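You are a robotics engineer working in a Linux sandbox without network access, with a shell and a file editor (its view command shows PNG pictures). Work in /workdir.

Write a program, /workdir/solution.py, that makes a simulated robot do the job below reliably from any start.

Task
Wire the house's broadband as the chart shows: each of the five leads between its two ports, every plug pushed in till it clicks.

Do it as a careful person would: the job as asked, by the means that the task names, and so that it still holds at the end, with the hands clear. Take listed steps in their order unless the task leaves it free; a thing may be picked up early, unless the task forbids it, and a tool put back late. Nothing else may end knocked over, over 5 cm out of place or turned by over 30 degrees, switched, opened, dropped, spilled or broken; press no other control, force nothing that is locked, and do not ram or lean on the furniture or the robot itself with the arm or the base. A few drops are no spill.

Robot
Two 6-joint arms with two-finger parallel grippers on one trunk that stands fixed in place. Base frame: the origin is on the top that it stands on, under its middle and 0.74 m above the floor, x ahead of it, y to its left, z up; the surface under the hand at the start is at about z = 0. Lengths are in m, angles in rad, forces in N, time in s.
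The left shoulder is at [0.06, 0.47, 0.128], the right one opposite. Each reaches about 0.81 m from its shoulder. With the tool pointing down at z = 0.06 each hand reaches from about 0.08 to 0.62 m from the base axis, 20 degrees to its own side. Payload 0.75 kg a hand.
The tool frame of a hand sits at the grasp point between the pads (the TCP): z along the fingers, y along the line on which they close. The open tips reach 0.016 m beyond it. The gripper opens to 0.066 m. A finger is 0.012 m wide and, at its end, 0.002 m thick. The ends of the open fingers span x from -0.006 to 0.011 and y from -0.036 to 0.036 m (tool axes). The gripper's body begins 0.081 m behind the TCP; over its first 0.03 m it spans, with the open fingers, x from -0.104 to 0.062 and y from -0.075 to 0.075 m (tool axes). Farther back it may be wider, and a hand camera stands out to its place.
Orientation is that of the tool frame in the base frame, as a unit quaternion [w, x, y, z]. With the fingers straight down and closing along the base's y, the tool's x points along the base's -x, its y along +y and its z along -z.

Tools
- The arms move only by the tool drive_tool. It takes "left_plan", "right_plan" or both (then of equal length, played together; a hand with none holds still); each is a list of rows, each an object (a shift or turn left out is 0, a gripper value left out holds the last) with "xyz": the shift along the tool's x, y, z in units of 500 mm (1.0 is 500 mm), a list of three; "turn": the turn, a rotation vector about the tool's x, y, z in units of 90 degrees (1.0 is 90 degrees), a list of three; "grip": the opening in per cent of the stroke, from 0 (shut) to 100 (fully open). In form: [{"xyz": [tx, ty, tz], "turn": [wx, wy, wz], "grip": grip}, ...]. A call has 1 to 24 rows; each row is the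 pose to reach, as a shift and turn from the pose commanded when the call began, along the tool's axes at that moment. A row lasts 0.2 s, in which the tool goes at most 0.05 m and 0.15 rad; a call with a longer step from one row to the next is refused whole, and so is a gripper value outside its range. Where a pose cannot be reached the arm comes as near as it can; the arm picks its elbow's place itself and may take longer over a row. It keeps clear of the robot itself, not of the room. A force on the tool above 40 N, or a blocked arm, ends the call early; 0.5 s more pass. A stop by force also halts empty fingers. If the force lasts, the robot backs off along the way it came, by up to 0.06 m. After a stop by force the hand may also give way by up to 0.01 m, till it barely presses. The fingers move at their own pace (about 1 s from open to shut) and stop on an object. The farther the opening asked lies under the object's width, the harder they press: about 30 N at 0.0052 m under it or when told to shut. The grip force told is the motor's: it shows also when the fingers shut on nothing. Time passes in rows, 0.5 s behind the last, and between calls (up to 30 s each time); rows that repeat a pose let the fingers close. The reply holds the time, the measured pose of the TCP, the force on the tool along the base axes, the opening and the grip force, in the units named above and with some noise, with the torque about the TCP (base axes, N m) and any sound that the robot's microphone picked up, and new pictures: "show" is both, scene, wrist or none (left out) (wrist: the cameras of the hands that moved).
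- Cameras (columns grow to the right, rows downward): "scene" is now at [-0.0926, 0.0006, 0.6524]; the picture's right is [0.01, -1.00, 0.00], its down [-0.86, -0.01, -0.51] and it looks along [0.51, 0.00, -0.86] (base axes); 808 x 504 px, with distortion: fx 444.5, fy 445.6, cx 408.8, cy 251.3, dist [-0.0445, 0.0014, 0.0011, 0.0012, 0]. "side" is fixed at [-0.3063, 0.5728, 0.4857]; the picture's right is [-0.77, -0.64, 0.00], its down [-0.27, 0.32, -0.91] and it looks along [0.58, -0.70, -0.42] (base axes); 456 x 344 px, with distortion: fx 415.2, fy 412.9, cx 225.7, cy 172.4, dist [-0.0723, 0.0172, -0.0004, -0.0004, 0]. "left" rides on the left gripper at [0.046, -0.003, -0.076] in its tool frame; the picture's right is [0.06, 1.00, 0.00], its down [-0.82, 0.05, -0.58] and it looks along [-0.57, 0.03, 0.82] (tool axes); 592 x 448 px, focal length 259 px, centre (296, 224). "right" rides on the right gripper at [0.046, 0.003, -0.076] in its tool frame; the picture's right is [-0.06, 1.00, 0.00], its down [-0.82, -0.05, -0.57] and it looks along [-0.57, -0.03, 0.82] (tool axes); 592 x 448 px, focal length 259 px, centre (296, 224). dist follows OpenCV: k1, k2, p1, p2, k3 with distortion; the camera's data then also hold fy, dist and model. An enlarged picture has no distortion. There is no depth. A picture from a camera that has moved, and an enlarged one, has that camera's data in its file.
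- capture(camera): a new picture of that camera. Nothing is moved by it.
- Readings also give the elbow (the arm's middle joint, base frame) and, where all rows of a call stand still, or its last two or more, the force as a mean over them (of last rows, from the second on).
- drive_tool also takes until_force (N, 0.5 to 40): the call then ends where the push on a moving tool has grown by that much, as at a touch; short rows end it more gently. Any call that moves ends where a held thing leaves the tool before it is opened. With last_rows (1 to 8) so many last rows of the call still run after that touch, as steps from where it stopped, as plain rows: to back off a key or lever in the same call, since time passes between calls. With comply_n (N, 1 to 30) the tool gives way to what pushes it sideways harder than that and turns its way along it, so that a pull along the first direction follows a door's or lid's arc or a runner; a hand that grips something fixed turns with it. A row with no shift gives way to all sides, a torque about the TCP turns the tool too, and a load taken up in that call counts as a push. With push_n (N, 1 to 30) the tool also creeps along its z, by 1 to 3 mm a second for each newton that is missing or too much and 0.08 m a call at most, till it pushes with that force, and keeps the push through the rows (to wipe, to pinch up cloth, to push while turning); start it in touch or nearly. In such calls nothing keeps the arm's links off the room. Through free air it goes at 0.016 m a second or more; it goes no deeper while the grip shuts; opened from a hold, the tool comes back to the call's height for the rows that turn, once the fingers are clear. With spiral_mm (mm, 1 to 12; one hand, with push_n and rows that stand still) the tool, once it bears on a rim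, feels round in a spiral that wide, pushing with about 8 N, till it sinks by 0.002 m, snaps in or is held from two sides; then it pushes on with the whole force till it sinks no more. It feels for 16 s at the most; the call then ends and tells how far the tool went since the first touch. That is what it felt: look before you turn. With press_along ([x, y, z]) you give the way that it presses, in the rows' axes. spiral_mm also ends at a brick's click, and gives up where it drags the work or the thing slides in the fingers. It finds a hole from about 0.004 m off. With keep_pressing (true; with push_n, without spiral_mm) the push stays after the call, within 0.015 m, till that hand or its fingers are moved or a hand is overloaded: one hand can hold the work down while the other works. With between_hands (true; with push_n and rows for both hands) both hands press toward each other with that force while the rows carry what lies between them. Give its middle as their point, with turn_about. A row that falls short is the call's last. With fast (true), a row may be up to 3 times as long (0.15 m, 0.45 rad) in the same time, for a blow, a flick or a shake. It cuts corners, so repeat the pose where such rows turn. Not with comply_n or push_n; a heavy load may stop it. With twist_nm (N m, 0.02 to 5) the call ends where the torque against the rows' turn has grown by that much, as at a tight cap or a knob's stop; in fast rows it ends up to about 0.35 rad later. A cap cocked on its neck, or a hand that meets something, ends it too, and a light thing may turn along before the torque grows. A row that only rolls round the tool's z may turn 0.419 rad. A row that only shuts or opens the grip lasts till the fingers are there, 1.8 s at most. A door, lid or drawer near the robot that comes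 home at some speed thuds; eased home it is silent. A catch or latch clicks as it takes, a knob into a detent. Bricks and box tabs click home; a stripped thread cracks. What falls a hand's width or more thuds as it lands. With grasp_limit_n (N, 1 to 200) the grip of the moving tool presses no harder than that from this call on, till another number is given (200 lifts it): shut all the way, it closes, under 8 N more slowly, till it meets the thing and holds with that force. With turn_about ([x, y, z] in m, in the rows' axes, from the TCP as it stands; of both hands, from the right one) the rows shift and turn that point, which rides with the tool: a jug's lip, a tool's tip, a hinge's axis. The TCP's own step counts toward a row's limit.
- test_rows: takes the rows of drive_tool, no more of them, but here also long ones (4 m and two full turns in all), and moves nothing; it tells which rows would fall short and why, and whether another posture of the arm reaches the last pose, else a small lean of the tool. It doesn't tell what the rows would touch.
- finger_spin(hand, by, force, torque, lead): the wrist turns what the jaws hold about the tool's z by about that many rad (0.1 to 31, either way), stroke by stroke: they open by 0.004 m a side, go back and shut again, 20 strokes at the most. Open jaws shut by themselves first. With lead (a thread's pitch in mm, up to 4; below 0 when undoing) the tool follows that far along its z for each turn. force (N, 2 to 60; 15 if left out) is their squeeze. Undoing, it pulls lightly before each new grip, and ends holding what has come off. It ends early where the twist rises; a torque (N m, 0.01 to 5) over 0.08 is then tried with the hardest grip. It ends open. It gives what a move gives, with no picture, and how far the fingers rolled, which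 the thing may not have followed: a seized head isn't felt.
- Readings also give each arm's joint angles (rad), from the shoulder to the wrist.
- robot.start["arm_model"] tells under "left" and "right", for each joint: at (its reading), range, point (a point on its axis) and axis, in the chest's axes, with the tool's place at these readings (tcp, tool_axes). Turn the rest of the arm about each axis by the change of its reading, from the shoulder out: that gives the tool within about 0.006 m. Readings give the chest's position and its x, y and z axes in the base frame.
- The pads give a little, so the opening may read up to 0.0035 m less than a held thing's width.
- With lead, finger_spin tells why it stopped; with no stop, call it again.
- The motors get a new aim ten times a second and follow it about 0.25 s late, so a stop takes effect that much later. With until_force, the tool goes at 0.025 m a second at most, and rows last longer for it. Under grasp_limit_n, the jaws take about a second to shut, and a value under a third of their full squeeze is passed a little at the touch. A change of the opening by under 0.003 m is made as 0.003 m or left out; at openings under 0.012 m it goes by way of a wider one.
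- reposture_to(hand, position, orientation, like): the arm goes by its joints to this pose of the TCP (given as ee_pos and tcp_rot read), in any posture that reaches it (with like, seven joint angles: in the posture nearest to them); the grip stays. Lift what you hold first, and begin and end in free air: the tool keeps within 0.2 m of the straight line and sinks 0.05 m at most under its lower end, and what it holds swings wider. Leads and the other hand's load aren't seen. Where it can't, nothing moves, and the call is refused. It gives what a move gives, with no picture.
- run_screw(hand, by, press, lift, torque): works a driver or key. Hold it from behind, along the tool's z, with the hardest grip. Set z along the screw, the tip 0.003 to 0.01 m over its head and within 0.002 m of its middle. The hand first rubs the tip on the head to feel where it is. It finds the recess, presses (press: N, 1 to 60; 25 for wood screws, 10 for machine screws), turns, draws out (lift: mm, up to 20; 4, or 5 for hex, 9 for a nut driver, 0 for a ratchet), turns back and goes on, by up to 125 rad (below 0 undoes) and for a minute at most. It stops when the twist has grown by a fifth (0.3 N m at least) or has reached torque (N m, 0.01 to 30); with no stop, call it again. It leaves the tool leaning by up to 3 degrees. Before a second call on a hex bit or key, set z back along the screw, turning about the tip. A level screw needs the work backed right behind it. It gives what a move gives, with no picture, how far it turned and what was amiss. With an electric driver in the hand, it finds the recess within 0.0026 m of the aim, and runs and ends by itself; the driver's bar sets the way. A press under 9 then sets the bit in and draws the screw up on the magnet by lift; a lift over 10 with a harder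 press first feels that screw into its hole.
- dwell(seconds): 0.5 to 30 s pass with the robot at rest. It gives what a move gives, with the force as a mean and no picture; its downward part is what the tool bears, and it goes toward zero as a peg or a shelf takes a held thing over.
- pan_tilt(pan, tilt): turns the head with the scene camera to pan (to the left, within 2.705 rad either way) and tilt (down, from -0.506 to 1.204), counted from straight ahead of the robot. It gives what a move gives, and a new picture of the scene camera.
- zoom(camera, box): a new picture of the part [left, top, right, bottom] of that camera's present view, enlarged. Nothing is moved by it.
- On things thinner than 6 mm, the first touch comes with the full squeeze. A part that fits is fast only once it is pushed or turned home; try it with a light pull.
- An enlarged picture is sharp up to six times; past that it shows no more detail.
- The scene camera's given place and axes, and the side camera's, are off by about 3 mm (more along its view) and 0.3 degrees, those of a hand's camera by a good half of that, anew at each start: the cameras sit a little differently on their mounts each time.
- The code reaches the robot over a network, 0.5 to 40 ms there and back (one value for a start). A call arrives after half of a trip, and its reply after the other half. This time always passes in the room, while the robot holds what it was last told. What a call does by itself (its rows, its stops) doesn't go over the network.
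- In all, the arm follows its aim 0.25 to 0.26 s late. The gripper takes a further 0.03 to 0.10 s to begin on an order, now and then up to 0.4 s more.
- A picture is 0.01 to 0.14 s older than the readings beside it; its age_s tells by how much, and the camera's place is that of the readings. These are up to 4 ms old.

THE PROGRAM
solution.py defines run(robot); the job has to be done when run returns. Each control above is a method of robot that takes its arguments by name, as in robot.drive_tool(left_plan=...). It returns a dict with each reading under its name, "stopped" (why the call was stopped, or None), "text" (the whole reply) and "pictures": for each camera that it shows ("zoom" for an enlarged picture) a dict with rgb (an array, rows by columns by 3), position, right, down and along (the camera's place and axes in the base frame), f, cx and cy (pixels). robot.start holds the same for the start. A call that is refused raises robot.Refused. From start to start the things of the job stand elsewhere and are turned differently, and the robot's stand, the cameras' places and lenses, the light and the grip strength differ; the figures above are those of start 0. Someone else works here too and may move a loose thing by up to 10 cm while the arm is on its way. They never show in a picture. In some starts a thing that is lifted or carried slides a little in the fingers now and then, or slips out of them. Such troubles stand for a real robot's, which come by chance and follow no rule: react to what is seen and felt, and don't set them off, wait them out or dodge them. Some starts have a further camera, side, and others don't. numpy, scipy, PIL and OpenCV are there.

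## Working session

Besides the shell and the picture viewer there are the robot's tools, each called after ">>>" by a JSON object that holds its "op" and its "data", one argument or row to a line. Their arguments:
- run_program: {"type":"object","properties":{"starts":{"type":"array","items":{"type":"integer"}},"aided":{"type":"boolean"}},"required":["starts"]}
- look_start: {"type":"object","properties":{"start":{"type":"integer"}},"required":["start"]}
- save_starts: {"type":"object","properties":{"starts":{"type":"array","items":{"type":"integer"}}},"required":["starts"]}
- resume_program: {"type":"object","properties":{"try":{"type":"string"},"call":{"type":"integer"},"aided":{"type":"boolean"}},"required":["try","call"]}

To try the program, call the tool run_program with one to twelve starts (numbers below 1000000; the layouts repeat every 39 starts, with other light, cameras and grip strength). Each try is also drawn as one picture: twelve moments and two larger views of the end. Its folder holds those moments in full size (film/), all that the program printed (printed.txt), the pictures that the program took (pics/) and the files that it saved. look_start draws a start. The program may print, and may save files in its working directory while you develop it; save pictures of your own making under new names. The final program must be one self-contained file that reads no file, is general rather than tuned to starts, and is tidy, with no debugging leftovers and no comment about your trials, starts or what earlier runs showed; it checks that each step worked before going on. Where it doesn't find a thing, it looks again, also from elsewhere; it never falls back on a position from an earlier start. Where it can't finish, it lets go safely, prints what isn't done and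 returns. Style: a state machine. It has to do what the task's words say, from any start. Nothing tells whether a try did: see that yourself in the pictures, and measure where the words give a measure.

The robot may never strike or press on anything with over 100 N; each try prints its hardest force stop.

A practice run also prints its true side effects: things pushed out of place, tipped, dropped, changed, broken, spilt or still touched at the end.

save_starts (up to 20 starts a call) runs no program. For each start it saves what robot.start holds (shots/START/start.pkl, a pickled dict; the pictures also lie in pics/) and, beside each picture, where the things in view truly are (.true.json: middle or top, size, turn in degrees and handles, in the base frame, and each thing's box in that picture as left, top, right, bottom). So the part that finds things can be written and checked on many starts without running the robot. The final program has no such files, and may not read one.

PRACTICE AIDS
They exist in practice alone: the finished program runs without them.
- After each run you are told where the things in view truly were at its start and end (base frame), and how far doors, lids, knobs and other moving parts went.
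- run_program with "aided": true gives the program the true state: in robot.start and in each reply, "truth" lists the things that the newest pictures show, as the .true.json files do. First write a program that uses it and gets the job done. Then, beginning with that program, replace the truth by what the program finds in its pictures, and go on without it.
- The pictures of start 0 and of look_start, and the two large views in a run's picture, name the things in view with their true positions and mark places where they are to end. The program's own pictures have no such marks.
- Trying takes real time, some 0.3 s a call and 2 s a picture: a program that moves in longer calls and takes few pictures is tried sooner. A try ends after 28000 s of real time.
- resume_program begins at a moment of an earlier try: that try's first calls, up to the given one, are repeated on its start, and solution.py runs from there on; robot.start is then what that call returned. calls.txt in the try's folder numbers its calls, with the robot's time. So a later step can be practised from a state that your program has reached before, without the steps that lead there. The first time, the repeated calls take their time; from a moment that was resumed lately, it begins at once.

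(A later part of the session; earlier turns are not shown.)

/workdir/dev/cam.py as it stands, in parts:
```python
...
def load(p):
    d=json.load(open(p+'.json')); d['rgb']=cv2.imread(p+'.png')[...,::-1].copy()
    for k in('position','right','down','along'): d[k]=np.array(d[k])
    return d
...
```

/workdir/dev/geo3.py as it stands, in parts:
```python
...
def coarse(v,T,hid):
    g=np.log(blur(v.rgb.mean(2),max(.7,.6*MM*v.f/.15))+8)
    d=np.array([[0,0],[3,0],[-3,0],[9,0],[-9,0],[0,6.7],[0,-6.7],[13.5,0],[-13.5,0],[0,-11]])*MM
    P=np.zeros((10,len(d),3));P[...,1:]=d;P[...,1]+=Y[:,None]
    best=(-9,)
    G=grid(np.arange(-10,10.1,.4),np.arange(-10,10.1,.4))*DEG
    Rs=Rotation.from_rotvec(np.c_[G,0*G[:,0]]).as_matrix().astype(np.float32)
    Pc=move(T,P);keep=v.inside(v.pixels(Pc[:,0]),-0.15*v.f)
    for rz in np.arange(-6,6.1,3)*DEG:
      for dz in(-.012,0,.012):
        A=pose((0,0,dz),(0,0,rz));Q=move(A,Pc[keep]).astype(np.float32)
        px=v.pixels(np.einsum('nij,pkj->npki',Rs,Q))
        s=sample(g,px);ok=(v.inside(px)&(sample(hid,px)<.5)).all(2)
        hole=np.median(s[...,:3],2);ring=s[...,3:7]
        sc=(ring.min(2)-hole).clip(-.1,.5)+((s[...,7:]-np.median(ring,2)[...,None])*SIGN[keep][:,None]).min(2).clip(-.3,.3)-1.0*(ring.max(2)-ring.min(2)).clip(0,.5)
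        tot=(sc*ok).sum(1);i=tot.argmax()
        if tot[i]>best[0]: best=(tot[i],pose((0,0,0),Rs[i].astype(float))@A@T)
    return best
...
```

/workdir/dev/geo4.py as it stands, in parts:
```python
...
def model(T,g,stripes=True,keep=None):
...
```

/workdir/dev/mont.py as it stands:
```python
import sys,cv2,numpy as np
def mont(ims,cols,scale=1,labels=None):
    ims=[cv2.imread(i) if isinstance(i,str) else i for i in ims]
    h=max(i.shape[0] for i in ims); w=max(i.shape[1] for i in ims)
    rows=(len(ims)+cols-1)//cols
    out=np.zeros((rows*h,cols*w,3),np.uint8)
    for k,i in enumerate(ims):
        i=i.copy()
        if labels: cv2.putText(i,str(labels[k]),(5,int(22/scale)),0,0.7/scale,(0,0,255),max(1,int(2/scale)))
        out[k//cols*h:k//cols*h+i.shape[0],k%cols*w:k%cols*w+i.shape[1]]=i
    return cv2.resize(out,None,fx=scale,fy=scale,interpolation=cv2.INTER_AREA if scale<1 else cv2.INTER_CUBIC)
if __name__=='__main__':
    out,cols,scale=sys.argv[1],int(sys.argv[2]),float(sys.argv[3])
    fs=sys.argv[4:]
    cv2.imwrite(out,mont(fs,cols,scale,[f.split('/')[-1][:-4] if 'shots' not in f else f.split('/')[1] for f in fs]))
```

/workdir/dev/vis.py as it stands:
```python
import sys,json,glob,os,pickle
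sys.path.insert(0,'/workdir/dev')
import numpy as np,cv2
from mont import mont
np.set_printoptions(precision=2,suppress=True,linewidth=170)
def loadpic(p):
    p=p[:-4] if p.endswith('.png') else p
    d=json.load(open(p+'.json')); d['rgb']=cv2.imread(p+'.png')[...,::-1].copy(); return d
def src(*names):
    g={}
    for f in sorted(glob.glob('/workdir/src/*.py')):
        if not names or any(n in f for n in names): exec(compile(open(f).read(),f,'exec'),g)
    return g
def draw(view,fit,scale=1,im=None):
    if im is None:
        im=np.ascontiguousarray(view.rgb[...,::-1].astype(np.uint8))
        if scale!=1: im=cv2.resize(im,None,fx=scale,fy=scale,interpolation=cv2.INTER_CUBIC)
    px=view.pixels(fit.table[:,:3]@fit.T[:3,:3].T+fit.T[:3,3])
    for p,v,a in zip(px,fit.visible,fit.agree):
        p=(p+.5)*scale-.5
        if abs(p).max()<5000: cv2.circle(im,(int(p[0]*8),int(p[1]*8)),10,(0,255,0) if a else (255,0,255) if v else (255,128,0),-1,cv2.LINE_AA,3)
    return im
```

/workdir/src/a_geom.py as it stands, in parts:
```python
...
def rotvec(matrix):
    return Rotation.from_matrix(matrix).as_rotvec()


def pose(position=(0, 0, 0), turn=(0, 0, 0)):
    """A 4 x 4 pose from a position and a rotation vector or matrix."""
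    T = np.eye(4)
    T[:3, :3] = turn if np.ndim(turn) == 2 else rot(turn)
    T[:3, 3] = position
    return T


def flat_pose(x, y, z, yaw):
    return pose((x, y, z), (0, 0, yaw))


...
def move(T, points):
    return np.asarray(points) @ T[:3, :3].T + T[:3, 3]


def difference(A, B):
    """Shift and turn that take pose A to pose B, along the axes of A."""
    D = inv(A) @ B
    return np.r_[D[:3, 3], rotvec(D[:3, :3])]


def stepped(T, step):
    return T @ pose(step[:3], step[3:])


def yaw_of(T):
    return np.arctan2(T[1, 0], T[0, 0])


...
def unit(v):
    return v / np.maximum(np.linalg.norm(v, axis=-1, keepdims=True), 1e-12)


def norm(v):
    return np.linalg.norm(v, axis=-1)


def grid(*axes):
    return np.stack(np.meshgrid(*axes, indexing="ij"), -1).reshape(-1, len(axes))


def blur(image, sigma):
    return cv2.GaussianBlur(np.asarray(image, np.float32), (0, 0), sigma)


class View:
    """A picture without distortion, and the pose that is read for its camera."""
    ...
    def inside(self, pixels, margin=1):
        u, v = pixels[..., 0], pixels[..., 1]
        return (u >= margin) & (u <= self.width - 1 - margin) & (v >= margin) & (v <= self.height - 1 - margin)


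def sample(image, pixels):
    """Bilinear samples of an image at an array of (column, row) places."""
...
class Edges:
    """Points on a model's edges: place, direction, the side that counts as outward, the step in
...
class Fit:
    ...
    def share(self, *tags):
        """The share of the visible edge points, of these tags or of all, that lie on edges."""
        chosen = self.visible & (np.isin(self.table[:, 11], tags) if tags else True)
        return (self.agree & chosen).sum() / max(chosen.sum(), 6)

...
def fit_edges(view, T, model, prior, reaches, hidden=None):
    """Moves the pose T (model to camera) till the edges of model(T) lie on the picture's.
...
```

```bash
cd /workdir/src; cat > b_board.py <<'E'


# ------------------------------------------------------------------ the board
# Its frame: origin in the middle of the port LAN 2, x into the ports, y to the left, z up.

PORTS = {"LINE": 181.2 * MM, "WAN": 80 * MM}
PORTS.update({f"LAN {k + 1}": (34 - 34 * k) * MM for k in range(4)})
PORTS.update({f"ROOM {k + 1}": (-165.7 - 42 * k) * MM for k in range(4)})
PORT_Y = np.array(list(PORTS.values()))
FACE_STEP = np.array([-1 if name[1:3] == "AN" else 1 for name in PORTS])  # the router's face is the dark one
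PORT_HEIGHT = 0.055
BOARD_ENDS = (-0.345, 0.25)


def port_pose(board, name):
    return board @ pose((0, PORTS[name], 0))


def port_edges(names):
    """The edges of these ports' holes and frames, tagged with the port's number."""
    edges = Edges()
    for number, name in enumerate(PORTS):
        if name not in names:
            continue
        y = PORTS[name]
        for x, w, h, step in ((-0.4 * MM, 6.5 * MM, 4.5 * MM, 1), (0, 11 * MM, 8.5 * MM, FACE_STEP[number])):
            for s in (-1, 1):
                edges.line((x, y + s * w, -0.85 * h), (x, y + s * w, 0.85 * h), (0, s, 0), 8, step, 3 * MM, number)
                edges.line((x, y - 0.85 * w, s * h), (x, y + 0.85 * w, s * h), (0, 0, s), 10, step, 3 * MM, number)
    return edges.table()


def port_scores(view, poses, names, hidden=None):
    """For each pose of the board (to the camera): how well dark holes in even frames show at these ports."""
    chosen = np.array([name in names for name in PORTS])
    spots = np.array([[0, 0], [3, 0], [-3, 0], [9, 0], [-9, 0], [0, 6.7], [0, -6.7],
                      [13.5, 0], [-13.5, 0], [0, -11]]) * MM
    points = np.zeros((chosen.sum(), len(spots), 3), np.float32)
    points[..., 1:] = spots
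    points[..., 1] += PORT_Y[chosen, None]
    poses = poses.astype(np.float32)
    distance = np.abs(poses[len(poses) // 2, 2, 3])
    grey = np.log(blur(view.rgb.mean(2), max(0.6, 0.6 * MM * view.f / distance)) + 8)
    scores = []
    for part in np.array_split(poses, len(poses) // 4000 + 1):
        pixels = view.pixels(np.einsum("nij,pkj->npki", part[:, :3, :3], points, optimize=True)
                             + part[:, None, None, :3, 3])
        tones = sample(grey, pixels)
        usable = view.inside(pixels)
        if hidden is not None:
            usable &= sample(hidden, pixels) < 0.5
        hole, frame, face = tones[..., :3], tones[..., 3:7], tones[..., 7:]
        score = (frame.min(2) - hole.mean(2)).clip(-0.1, 0.5) - np.ptp(frame, axis=2).clip(0, 0.5)
        score += ((face - frame.mean(2, keepdims=True)) * FACE_STEP[chosen, None]).min(2).clip(-0.3, 0.3)
        scores.append((score * usable.all(2)).sum(1))
    return np.concatenate(scores)


def shifted(poses, shifts):
    """Each pose moved by each shift."""
    out = np.repeat(np.asarray(poses), len(shifts), 0)
    out[:, :3, 3] += np.tile(shifts, (len(poses), 1))
    return out


def find_board(view):
    """The board's pose from a picture of the head camera, or None."""
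    to_camera = inv(view.T)
    xs, ys = np.arange(0.25, 0.65, MM), np.arange(-0.6, 0.6, MM)
    places = np.c_[grid(xs, ys), np.full(len(xs) * len(ys), PORT_HEIGHT)]
    grey = np.log(blur(view.rgb.mean(2), 0.7) + 8)

    def tone(dy, dz):
        return sample(grey, view.pixels(move(to_camera, places + [0, dy * MM, dz * MM]))).reshape(len(xs), len(ys))

    frame = np.min([tone(9, 0), tone(-9, 0), tone(0, 6.7), tone(0, -6.7)], 0)
    holes = (frame - np.max([tone(3, 0), tone(-3, 0)], 0)).clip(0, 0.4)
    candidates = []
    for yaw in np.arange(-15, 15.1, 0.4) * DEG:
        total = sum(np.roll(holes, (round(np.sin(yaw) * y / MM), -round(np.cos(yaw) * y / MM)), (0, 1)) for y in PORT_Y)
        i, j = np.unravel_index(total.argmax(), total.shape)
        candidates.append(to_camera @ flat_pose(xs[i], ys[j], PORT_HEIGHT, yaw))
    T = candidates[port_scores(view, np.array(candidates), PORTS).argmax()]
    table = port_edges(PORTS)
    fit = fit_edges(view, T, lambda _: table, (T, [0.01, 0.01, 1e-4, 1e-3, 1e-3, 0.05]), np.array([2.5, 1.5, 1]) * MM)
    found = sum(fit.share(number) > 0.6 for number in range(len(PORTS)))
    return view.T @ fit.T if found >= 7 else None
E
cat > c_plug.py <<'E'


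# ------------------------------------------------------------------ the plugs
# A plug's frame: origin in the middle of the boot's front face, x to the tip, z on the contacts' side.

NOSE = np.array([[-2, -5.9, -4], [13, 5.9, 4]]) * MM
BOOT = np.array([[-24, -7, -6], [0, 7, 6]]) * MM
TAIL = np.array([[-60, -3.5, -3.5], [-24, 3.5, 3.5]]) * MM
NOSE_LENGTH = NOSE[1, 0]
BOOT_SIDE, BOOT_FRONT, BOOT_BACK, NOSE_SIDE, NOSE_TIP, SLEEVE, CONTACT_SIDE, CONTACT_END = range(8)

# Hues as log(red / green) and log(blue / green), less those of the table top.
HUES = {"grey": (-0.06, 0.13), "blue": (-0.45, 0.62), "green": (-0.60, -0.39),
        "yellow": (0.13, -1.05), "red": (1.0, 0.03)}


def logs(rgb):
    return np.log(np.asarray(rgb, np.float32) + 5)


def hue_of(tones):
    return tones[..., [0, 2]] - tones[..., 1:2]


def likeness(tones, colour):
    """From 0 to 1: how much these tones (logs less the table's) look like a lead's colour."""
    aim = np.array(HUES[colour], np.float32)
    size, hue = norm(aim), hue_of(tones)
    part = hue @ aim / size ** 2
    off = np.abs(hue @ (aim[::-1] * [1, -1]).astype(np.float32)) / size
    like = ((part - (0.5 if colour == "yellow" else 0.25)) / 0.3).clip(0, 1) * (2 - off / (0.05 + 0.13 * size)).clip(0, 1)
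    if colour == "grey":
        like *= (3.2 - part).clip(0, 1) * ((tones[..., 1] + 1.3) / 0.3).clip(0, 1)
    return like


def behind(eye, points, box):
    """Which points this box hides from the eye."""
    rays = eye - points + 1e-9
    a, b = (box[0] - points) / rays, (box[1] - points) / rays
    leave = np.maximum(a, b).min(1)
    return (leave > np.minimum(a, b).max(1)) & (leave > 0.002)


def outline_box(edges, eye, box, radius, tags):
    """Adds the outline of a box with rounded edges; tags are for its long, front and back edges."""
    middle, half = box.mean(0), (box[1] - box[0]) / 2 - radius
    for axis, signs in itertools.product(range(3), itertools.product((-1, 1), repeat=2)):
        corner, along = np.insert(signs, axis, 0), np.eye(3)[axis]
        place = middle + corner * half
        outward = unit(np.cross(along, eye - place))
        outward *= np.sign(outward @ corner)
        tag = tags[0] if axis == 0 else tags[1] if corner[0] > 0 else tags[2]
        if tag is not None and (outward * corner >= 0).all():
            place, span = place + radius * outward, 0.9 * half[axis] * along
            edges.line(place - span, place + span, outward, 14 if axis == 0 else 9, tag=tag)


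def plug_edges(T, contacts=False):
    """The edges that a plug shows to a camera when its pose to the camera is T."""
    eye, edges = inv(T)[:3, 3], Edges()
    outline_box(edges, eye, BOOT, 1.7 * MM, (BOOT_SIDE, BOOT_FRONT, BOOT_BACK))
    outline_box(edges, eye, NOSE, 0.4 * MM, (NOSE_SIDE, NOSE_TIP, None))
    across = unit(np.cross([1, 0, 0], eye))
    for s in (-across, across):
        edges.line([-26 * MM, 0, 0] + 4.5 * MM * s, [-33 * MM, 0, 0] + 3.2 * MM * s, s, 6, tag=SLEEVE)
    if contacts:
        z = 4.05 * MM
        for y, s in itertools.product((np.arange(8) - 3.5) * 1.03 * MM, (-1, 1)):
            side, end = y + s * 0.335 * MM, (10.25 + s * 2.2) * MM
            edges.line((8.7 * MM, side, z), (11.8 * MM, side, z), (0, s, 0), 2, 1, 0.35 * MM, CONTACT_SIDE)
            edges.line((end, y - 1e-5, z), (end, y + 1e-5, z), (s, 0, 0), 1, 1, 0.6 * MM, CONTACT_END)
    table = edges.table()
    points, on_boot = table[:, :3], table[:, 11] <= BOOT_BACK
    hidden = np.where(on_boot, behind(eye, points, NOSE.clip([0, -1, -1], 1)) | behind(eye, points, TAIL),
                      behind(eye, points, BOOT + [[-0.4 * MM], [0.4 * MM]]))
    return table[~hidden]


class Tones:
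    """A picture as tones relative to the table top, smoothed to suit things at this distance."""

    def __init__(self, view, white, distance, hidden=None):
        self.view, self.hidden = view, hidden
        self.image = logs(blur(view.rgb, max(0.6, 0.35 * MM * view.f / distance))) - logs(white)

    def at(self, T, points, shifts=None):
        """Tones at a model's points, for each shift (camera's axes) if given, and whether they are in sight."""
        points = move(T, points).astype(np.float32)
        if shifts is not None:
            points = points + shifts.astype(np.float32)[:, None]
        pixels = self.view.pixels(points).astype(np.float32)
        usable = self.view.inside(pixels)
        if self.hidden is not None:
            usable &= sample(self.hidden, pixels) < 0.5
        return sample(self.image, pixels), usable


def plug_scores(tones, T, shifts, colour, gap=1.3 * MM):
    """How well a plug of this colour shows at pose T, moved by each of the shifts: up to 1."""
    table = plug_edges(T)[::2]
    tag = table[:, 11]
    inner, usable = tones.at(T, table[:, :3] - gap * table[:, 6:9], shifts)
    outer, _ = tones.at(T, table[:, :3] + gap * table[:, 6:9], shifts)
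    on_nose = np.isin(tag, (NOSE_SIDE, NOSE_TIP))
    fits = np.where(on_nose, np.maximum(likeness(inner, "grey"), 0.5 * (tag == NOSE_TIP)), likeness(inner, colour))
    step = inner - outer
    contrast = (norm(hue_of(step)) / np.where(on_nose, 0.12, 0.6 * norm(np.array(HUES[colour]))))
    contrast = np.maximum(contrast, np.abs(step[..., 1]) / (0.3 if colour == "grey" else 0.8)).clip(0, 1)
    score = (fits * (0.25 + 0.75 * contrast) * usable).mean(1)
    nose, _ = tones.at(T, grid([3.5 * MM, 6.5 * MM], [-2.5 * MM, 2.5 * MM], [3 * MM]), shifts)
    boot, _ = tones.at(T, grid(np.array([-20, -12, -4]) * MM, [-3.5 * MM, 3.5 * MM], [5 * MM]), shifts)
    paler = ((nose[..., 2].mean(1) - np.median(boot[..., 2], 1)) / (0.1 if colour == "blue" else 0.25)).clip(0, 1)
    return 0.6 * score + 0.2 * likeness(boot, colour).mean(1) + 0.2 * likeness(nose, "grey").mean(1) * paler


def contacts_shown(tones, T):
    """How much darker, in blue, the place of the contacts is than the nose behind it."""
    across = np.linspace(-3.3, 3.3, 12) * MM
    pad, _ = tones.at(T, grid(np.array([9.5, 10.3, 11.1]) * MM, across, [4 * MM]))
    bare, _ = tones.at(T, grid(np.array([5.5, 6.5]) * MM, across, [4 * MM]))
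    return float(np.median(bare[:, 2]) - pad[:, 2].mean())


def best_poses(tones, poses, shifts, colour, count):
    """The best few (score, pose) among the poses moved by the shifts, no two of them alike."""
    found = []
    for T in poses:
        scores = plug_scores(tones, T, shifts, colour)
        found.append((float(scores.max()), pose(shifts[scores.argmax()]) @ T))
    kept = []
    for score, T in sorted(found, key=lambda entry: -entry[0]):
        if all(norm(difference(T, other) * [1, 1, 1, 0.02, 0.02, 0.02]) > 2.5 * MM for _, other in kept):
            kept.append((score, T))
    return kept[:count]


def fit_plug(tones, T, spread, contacts):
    """Refines a plug's pose; spread tells how far each coordinate may be off."""
    view, prior = tones.view, (T, np.array(spread, float))
    fit = fit_edges(view, T, plug_edges, prior, np.array([1.8, 1.3, 0.9, 0.6]) * MM, tones.hidden)
    if contacts and contacts_shown(tones, fit.T) > 0.15:
        fit = fit_edges(view, fit.T, lambda P: plug_edges(P, True), prior, np.array([0.6, 0.4, 0.3]) * MM, tones.hidden)
    return fit
E
cat > e_arm.py <<'E'


# ------------------------------------------------------------------- the arms

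JOINTS = [0, 1, 3, 4, 5, 6]                                      # the six that move, of the seven that are read
LEAD_BACK = np.array([-2.5, -14, -9, -4, -4.5, -3.5]) * MM        # how far a joint's aim leads it when it turns back,
LEAD_ON = np.array([2.5, 7, 9, 3, 4.5, 3.5]) * MM                 # and when it turns on (rad)
OPEN = 0.066
FINGER_TIP = np.array([[8.5, 0, 16], [-1.5, 0, 16]]) * MM         # the corners of a finger's end, tool frame


class Trouble(Exception):
    """A step did not work."""


def tool_turn(lean):
    """The tool's axes with the fingers down and leaning forward by this angle."""
    return rot((0, -lean, 0)) @ np.diag([-1.0, 1.0, -1.0])


class Chain:
    """The kinematics of an arm."""

    def __init__(self, model, chest):
        self.at = np.array(model["at"])[JOINTS]
        self.limits = np.array(model["range"])[JOINTS]
        self.points = move(chest, np.array(model["point"])[JOINTS])
        self.axes = unit(np.array(model["axis"])[JOINTS]) @ chest[:3, :3].T
        self.tool = chest @ pose(model["tcp"], rotvec(np.array(model["tool_axes"]).T))

    def forward(self, q):
        """The tool's pose and its Jacobian, in the base's axes."""
        T, axes, points = np.eye(4), [], []
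        for turn, axis, point in zip(rot(self.axes * (q - self.at)[:, None]), self.axes, self.points):
            axes.append(T[:3, :3] @ axis)
            points.append(move(T, point))
            T = T @ pose(point - turn @ point, turn)
        T = T @ self.tool
        return T, np.c_[np.cross(axes, T[:3, 3] - np.array(points)), axes].T

    def inverse(self, T, q):
        """The joint angles for a pose, found from q on, or None."""
        for _ in range(40):
            now, J = self.forward(q)
            error = np.r_[T[:3, 3] - now[:3, 3], rotvec(T[:3, :3] @ now[:3, :3].T)]
            if norm(error) < 1e-5:
                return q
            step = np.linalg.solve(J.T @ J + 1e-4 * np.eye(6), J.T @ error)
            q = (q + step * min(1, 0.4 / norm(step))).clip(*self.limits.T)
        return None


class Arm:
    """One arm. Poses passed in and out are true ones: the readings, corrected by what the hand's camera has seen."""

    def __init__(self, robot, side):
        self.robot, self.side = robot, side
        self.sign = 1 if side == "left" else -1
        start = robot.start
        chest = pose(start["chest position"], np.array(start["chest axes"]).T)
        self.chain = Chain(start["arm_model"][side], chest)
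        self.offset, self.twist = np.zeros(3), np.eye(3)
        self.note(start)
        self.aim = self.read
        camera = View(start["pictures"][side] if side in start["pictures"] else self.picture())
        self.camera = inv(self.read) @ camera.T
        self.frame = (camera.f, camera.centre + 0.5, camera.width, camera.height)
        self.white = None

    def note(self, reply):
        side = self.side
        w, x, y, z = reply[side + "_tcp_rot"]
        self.reply = reply
        self.read = pose(reply[side + "_ee_pos"], Rotation.from_quat([x, y, z, w]).as_matrix())
        self.q = np.array(reply[side + "_joint angles"])[JOINTS]
        self.force = np.array(reply[side + "_wrist_force"], float)
        self.width = reply[side + "_gripper_width"]

    def true(self, T):
        return pose(T[:3, 3] + self.offset, T[:3, :3] @ self.twist)

    def as_read(self, T):
        return pose(T[:3, 3] - self.offset, T[:3, :3] @ self.twist.T)

    @property
    def tool(self):
        return self.true(self.read)

    def correct(self, truly):
        """Takes note that the tool truly is at this pose."""
        self.offset = truly[:3, 3] - self.read[:3, 3]
        self.twist = self.read[:3, :3].T @ truly[:3, :3]

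    def drive(self, aims, opening=None, **options):
        """Sends the motors through these aims (as read), a row each. Tells why it was stopped, if it was."""
        for first in range(0, len(aims), 24):
            part = aims[first:first + 24]
            rows = []
            for aim in part:
                step = difference(self.aim, aim)
                rows.append({"xyz": (step[:3] / 0.5).tolist(), "turn": (step[3:] / (np.pi / 2)).tolist()})
                if opening is not None:
                    rows[-1]["grip"] = float(np.clip(100 * opening / OPEN, 0, 100))
            self.note(self.robot.drive_tool(**{self.side + "_plan": rows}, **options))
            if self.reply["stopped"]:
                way = [stepped(a, t * difference(a, b)) for a, b in zip([self.aim] + part, part)
                       for t in np.linspace(0, 1, 21)]
                self.aim = min(way, key=lambda T: norm(difference(T, self.read) * [1, 1, 1, 0.1, 0.1, 0.1]))
                return self.reply["stopped"]
            self.aim = part[-1]
        return None

    def line(self, start, end, pace):
        step = difference(start, end)
        rows = int(max(1, np.ceil(norm(step[:3]) / pace), np.ceil(norm(step[3:]) / min(0.13, 6 * pace))))
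        return [stepped(start, step * k / rows) for k in range(1, rows + 1)]

    def go(self, *targets, pace=0.035, opening=None, **options):
        """Moves in straight lines through the targets."""
        aims = [self.aim]
        for target in targets:
            aims += self.line(aims[-1], self.as_read(target), pace)
        return self.drive(aims[1:], opening, **options)

    def grip(self, opening):
        self.drive([self.aim], opening)

    def joints(self):
        q = self.chain.inverse(self.read, self.q)
        return self.q if q is None else (q + self.q) / 2 if norm(q - self.q) < 0.004 else self.q

    def nudge(self, held, target, allowance, **options):
        """One move against the joints' friction that brings a frame held in the tool toward the target.
        allowance is the error that matters along and about each of that frame's axes."""
        q = self.joints()
        aim = self.chain.inverse(self.aim, q)
        if aim is None:
            aim = q
        at, J = self.chain.forward(q)
        here = self.tool @ held
        lever = here[:3, 3] - self.tool[:3, 3]
        J = np.r_[here[:3, :3].T @ (J[:3] + np.cross(J[3:].T, lever).T), here[:3, :3].T @ J[3:]] / allowance[:, None]
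        wanted = difference(here, target) / allowance
        lead, best = aim - q, None
        for moving in itertools.product((False, True), repeat=6):
            used = np.flatnonzero(moving)
            if len(used) == 0:
                continue
            turn = np.zeros(6)
            turn[used] = np.linalg.solve(J[:, used].T @ J[:, used] + 100 * np.eye(len(used)), J[:, used].T @ wanted)
            slack = np.where(turn > 0, (LEAD_ON - lead).clip(0, None), (LEAD_BACK - lead).clip(None, 0)) * moving
            doubt = (1.2 * MM + 0.25 * np.abs(slack)) * moving
            cost = norm(J @ turn - wanted) ** 2 + ((norm(J.T) * doubt) ** 2).sum()
            if best is None or cost < best[0]:
                best = cost, turn + slack
        change = inv(self.chain.forward(aim)[0]) @ self.chain.forward(aim + best[1])[0]
        return self.drive(self.line(self.aim, self.aim @ change, 0.008), **options)

    def settle(self, held, target, allowance, tries=8):
        """Nudges till the held frame is within the allowance of the target; tells whether it got there."""
        allowance = np.array(allowance, float)
        for _ in range(tries):
            if (np.abs(difference(self.tool @ held, target)) <= allowance).all():
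                return True
            if self.nudge(held, target, allowance):
                return False
        return bool((np.abs(difference(self.tool @ held, target)) <= allowance).all())

    def picture(self):
        reply = self.robot.capture(camera=self.side)
        self.note(reply)
        return reply["pictures"][self.side]

    def look(self, at=None, zoom=1.0):
        """A picture of the hand's camera, enlarged about a point, with the mask of what the fingers hide."""
        if at is None:
            view = View(self.picture())
        else:
            f, centre, width, height = self.frame
            point = move(inv(self.tool @ self.camera), at)
            half = np.array([width, height]) / (2 * zoom)
            middle = (centre + f * point[:2] / max(point[2], 0.02)).clip(half, [width, height] - half)
            reply = self.robot.zoom(camera=self.side, box=np.r_[middle - half, middle + half].round().astype(int).tolist())
            view = View(reply["pictures"]["zoom"])
        view.T = self.tool @ self.camera
        hidden = np.zeros((view.height, view.width), np.uint8)
        inner = self.width / 2 / MM - 0.3
        finger = np.array([[9.5, inner, 16.5], [-2, inner, 16.5], [-17.5, inner, -70], [-17.5, inner + 200, -70],
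                           [22, inner + 200, -40]]) * MM
        for s in (-1, 1):
            outline = view.pixels(move(inv(self.camera), finger * [1, s, 1]))
            cv2.fillPoly(hidden, [outline.round().astype(np.int32)], 1)
        return view, hidden.astype(np.float32)
E
cat > ../dev/build.py <<'E'
import sys,glob
parts=[open(f).read() for f in sorted(glob.glob('/workdir/src/*.py'))]
extra=[open('/workdir/dev/'+f).read() for f in sys.argv[1:]]
open('/workdir/solution.py','w').write(''.join(parts)+''.join('\n\n'+e for e in extra))
compile(open('/workdir/solution.py').read(),'solution.py','exec')
E
cat > ../dev/t1.py <<'E'
import pickle
np.set_printoptions(precision=2,suppress=True,linewidth=170)
LOG=open('log.txt','w')
def log(*a): print(*a,file=LOG,flush=True)
def head_zoom(robot,ref,pts):
    px=View(ref).pixels(move(inv(View(ref).T),pts))
    lo,hi=px.min(0),px.max(0); size=np.array([808,504.]); half=size/2*min(1,max(((hi-lo)/size).max(),1/6))
    mid=((lo+hi)/2).clip(half,size-half)
    return robot.zoom(camera='scene',box=np.r_[mid-half,mid+half].round().astype(int).tolist())
def run(robot):
    L,R=Arm(robot,'left'),Arm(robot,'right')
    for A in(L,R): A.go(pose((0.24,A.sign*0.45,0.22),tool_turn(0)))
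    ref=robot.pan_tilt(pan=0,tilt=0.9)['pictures']['scene']
    data={}
    r=head_zoom(robot,ref,grid([.33,.53],[-.42,.38],[PORT_HEIGHT]));v=View(r['pictures']['zoom'])
    B=find_board(v); log('board',None if B is None else (B[:3,3]*1000,yaw_of(B)/DEG))
    for ys in([-.5,.04],[-.04,.5]): r=head_zoom(robot,ref,grid([.06,.52],ys,[0]))
    truth=robot.capture(camera='scene')['truth']
    head_zoom(robot,ref,move(B,grid([.17,.25],[-.32,.2],[0.0,.3])))
    things=truth['things'] if isinstance(truth,dict) else truth
    data['truth']=things;data['B']=B;data['hand']=[]
    for A in(L,R):
        y=0.02 if A is L else -0.2287
        T=B@pose((-.06,y,.02),tool_turn(25*DEG))
        A.go(pose((0,0,.07))@T,T);A.settle(np.eye(4),T,[.002]*3+[.03]*3)
        view,h=A.look();data['hand'].append(('board',A.side,view,h,A.tool,A.camera))
        view,h=A.look(move(B,[0,y,0]),2);data['hand'].append(('board',A.side,view,h,A.tool,A.camera))
        A.go(pose((-.03,0,.02))@T)
        for t in things:
            if 'plug' in t['name'] and t['centre'][1]*A.sign>0:
                P=flat_pose(*t['centre'],(t['yaw']+90)*DEG)@pose((.0105,0,0))
                T=P@pose((-.015+.005,0,.012+.022),tool_turn(30*DEG))
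                A.go(pose((0,0,.03))@A.tool,pose((0,0,.03))@T,T,opening=.04)
                for k in range(8):
                    e=difference(A.tool,T);log('  ',e[:3]*1000,e[3:]/DEG)
                    if A.settle(np.eye(4),T,[.5*MM,.5*MM,1*MM]+[.02]*3,1): break
                log('end',k,difference(A.tool,T)*1000)
                view,h=A.look(move(P,[-.012,0,0]),2.5);data['hand'].append((t['name'],A.side,view,h,A.tool,A.camera,P))
        A.go(pose((0,0,.08))@A.tool,pose((0.24,A.sign*0.45,0.22),tool_turn(0)),opening=OPEN)
    data['hand']=[(d[0],d[1],{**d[2].__dict__,'rgb':d[2].rgb.astype(np.uint8)},d[3].astype(np.uint8))+d[4:] for d in data['hand']]
    pickle.dump(data,open('data.pkl','wb'))
E
cd ../dev; python3 build.py t1.py; cat > tb.py <<'E'
from vis import *
globals().update(src())
import time
for s in range(27):
    p=loadpic(f'../shots/{s}/pics/000_scene');K=np.array([[p['f'],0,p['cx']-.5],[0,p['fy'],p['cy']-.5],[0,0,1]]);K2=K.copy();K2[1,1]=p['f']
    p['rgb']=cv2.undistort(p['rgb'],K,np.array(p['dist']),None,K2)
    t=time.time();B=find_board(View(p))
    c=[x for x in json.load(open(f'../shots/{s}/pics/000_scene.true.json'))['things'] if 'chart' in x['name']][0]
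    print(s,None if B is None else (B[:3,3]*1000,round(yaw_of(B)/DEG,1),move(inv(B),c['centre'])[:2]*1000),c['yaw'],round(time.time()-t,2))
E
python3 tb.py
```

```text
0 (array([427.95,   7.12,  54.99]), np.float64(0.2), array([213.67, -92.03])) -90.0 1.13
1 (array([487.98, 103.43,  55.  ]), np.float64(-0.0), array([208.03, -38.37])) -90.0 0.43
2 (array([481.95,   3.9 ,  55.  ]), np.float64(0.2), array([215.86, -54.67])) -90.0 1.05
3 (array([485.01, 106.09,  55.  ]), np.float64(0.0), array([199.98, -10.2 ])) -91.0 0.74
4 (array([429.28,   5.83,  55.  ]), np.float64(-0.1), array([206.97, -97.3 ])) -90.0 0.6
5 (array([379.02,  50.91,  54.99]), np.float64(0.8), array([214.79, -87.87])) -90.0 0.63
6 (array([490.01,  55.9 ,  55.  ]), np.float64(0.2), array([209.79, -61.6 ])) -90.0 0.35
7 (array([429.56,  55.68,  54.99]), np.float64(0.3), array([217.14, -58.79])) -89.0 0.27
8 (array([482.57,   8.57,  55.  ]), np.float64(-0.0), array([214.46, -44.42])) -89.0 0.35
9 (array([382.12,  56.51,  55.  ]), np.float64(0.2), array([216.6 , -64.45])) -90.0 0.29
10 (array([432.43,  55.55,  55.  ]), np.float64(-0.1), array([201.67, -80.29])) -90.0 0.26
11 (array([478.88,   4.35,  55.  ]), np.float64(-0.2), array([ 205.49, -109.66])) -89.0 0.28
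12 (array([482.71, 104.28,  54.99]), np.float64(-0.2), array([202.45, -36.41])) -89.0 0.28
13 (array([328.83, 103.64,  54.99]), np.float64(0.3), array([208.99, -40.59])) -91.0 0.29
14 (array([328.82,  48.94,  54.99]), np.float64(0.3), array([215.92, -50.07])) -90.0 0.26
15 (array([484.2 ,   3.17,  55.  ]), np.float64(-0.1), array([198.87, -48.86])) -89.0 0.26
16 (array([429.66,   5.98,  54.99]), np.float64(-0.1), array([205.42, -45.61])) -91.0 0.32
17 (array([436.51,  49.96,  55.  ]), np.float64(-0.2), array([205.48,   2.86])) -91.0 0.24
18 (array([334.56,  53.98,  54.99]), np.float64(-0.1), array([213.58, -89.63])) -90.0 0.24
19 (array([483.74, 104.85,  55.  ]), np.float64(0.8), array([213.59, -48.91])) -91.0 0.25
20 (array([433.1 , 102.61,  54.99]), np.float64(-0.2), array([ 213.29, -101.78])) -88.0 0.29
21 (array([479.26,  50.07,  54.99]), np.float64(-0.2), array([216.92, -43.19])) -91.0 0.25
22 (array([384.44, -45.12,  55.  ]), np.float64(0.4), array([205.97, -82.38])) -92.0 0.25
23 (array([483.62,  -0.79,  55.  ]), np.float64(-0.0), array([202.4 , -38.08])) -89.0 0.27
24 (array([344.66, 104.58,  55.01]), np.float64(0.1), array([190.24, -75.84])) -89.0 0.25
25 (array([375.63,  50.62,  54.99]), np.float64(-0.1), array([212.45, -59.34])) -88.0 0.25
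26 (array([429.88,  56.25,  54.99]), np.float64(0.4), array([ 215.09, -131.93])) -90.0 0.27
```

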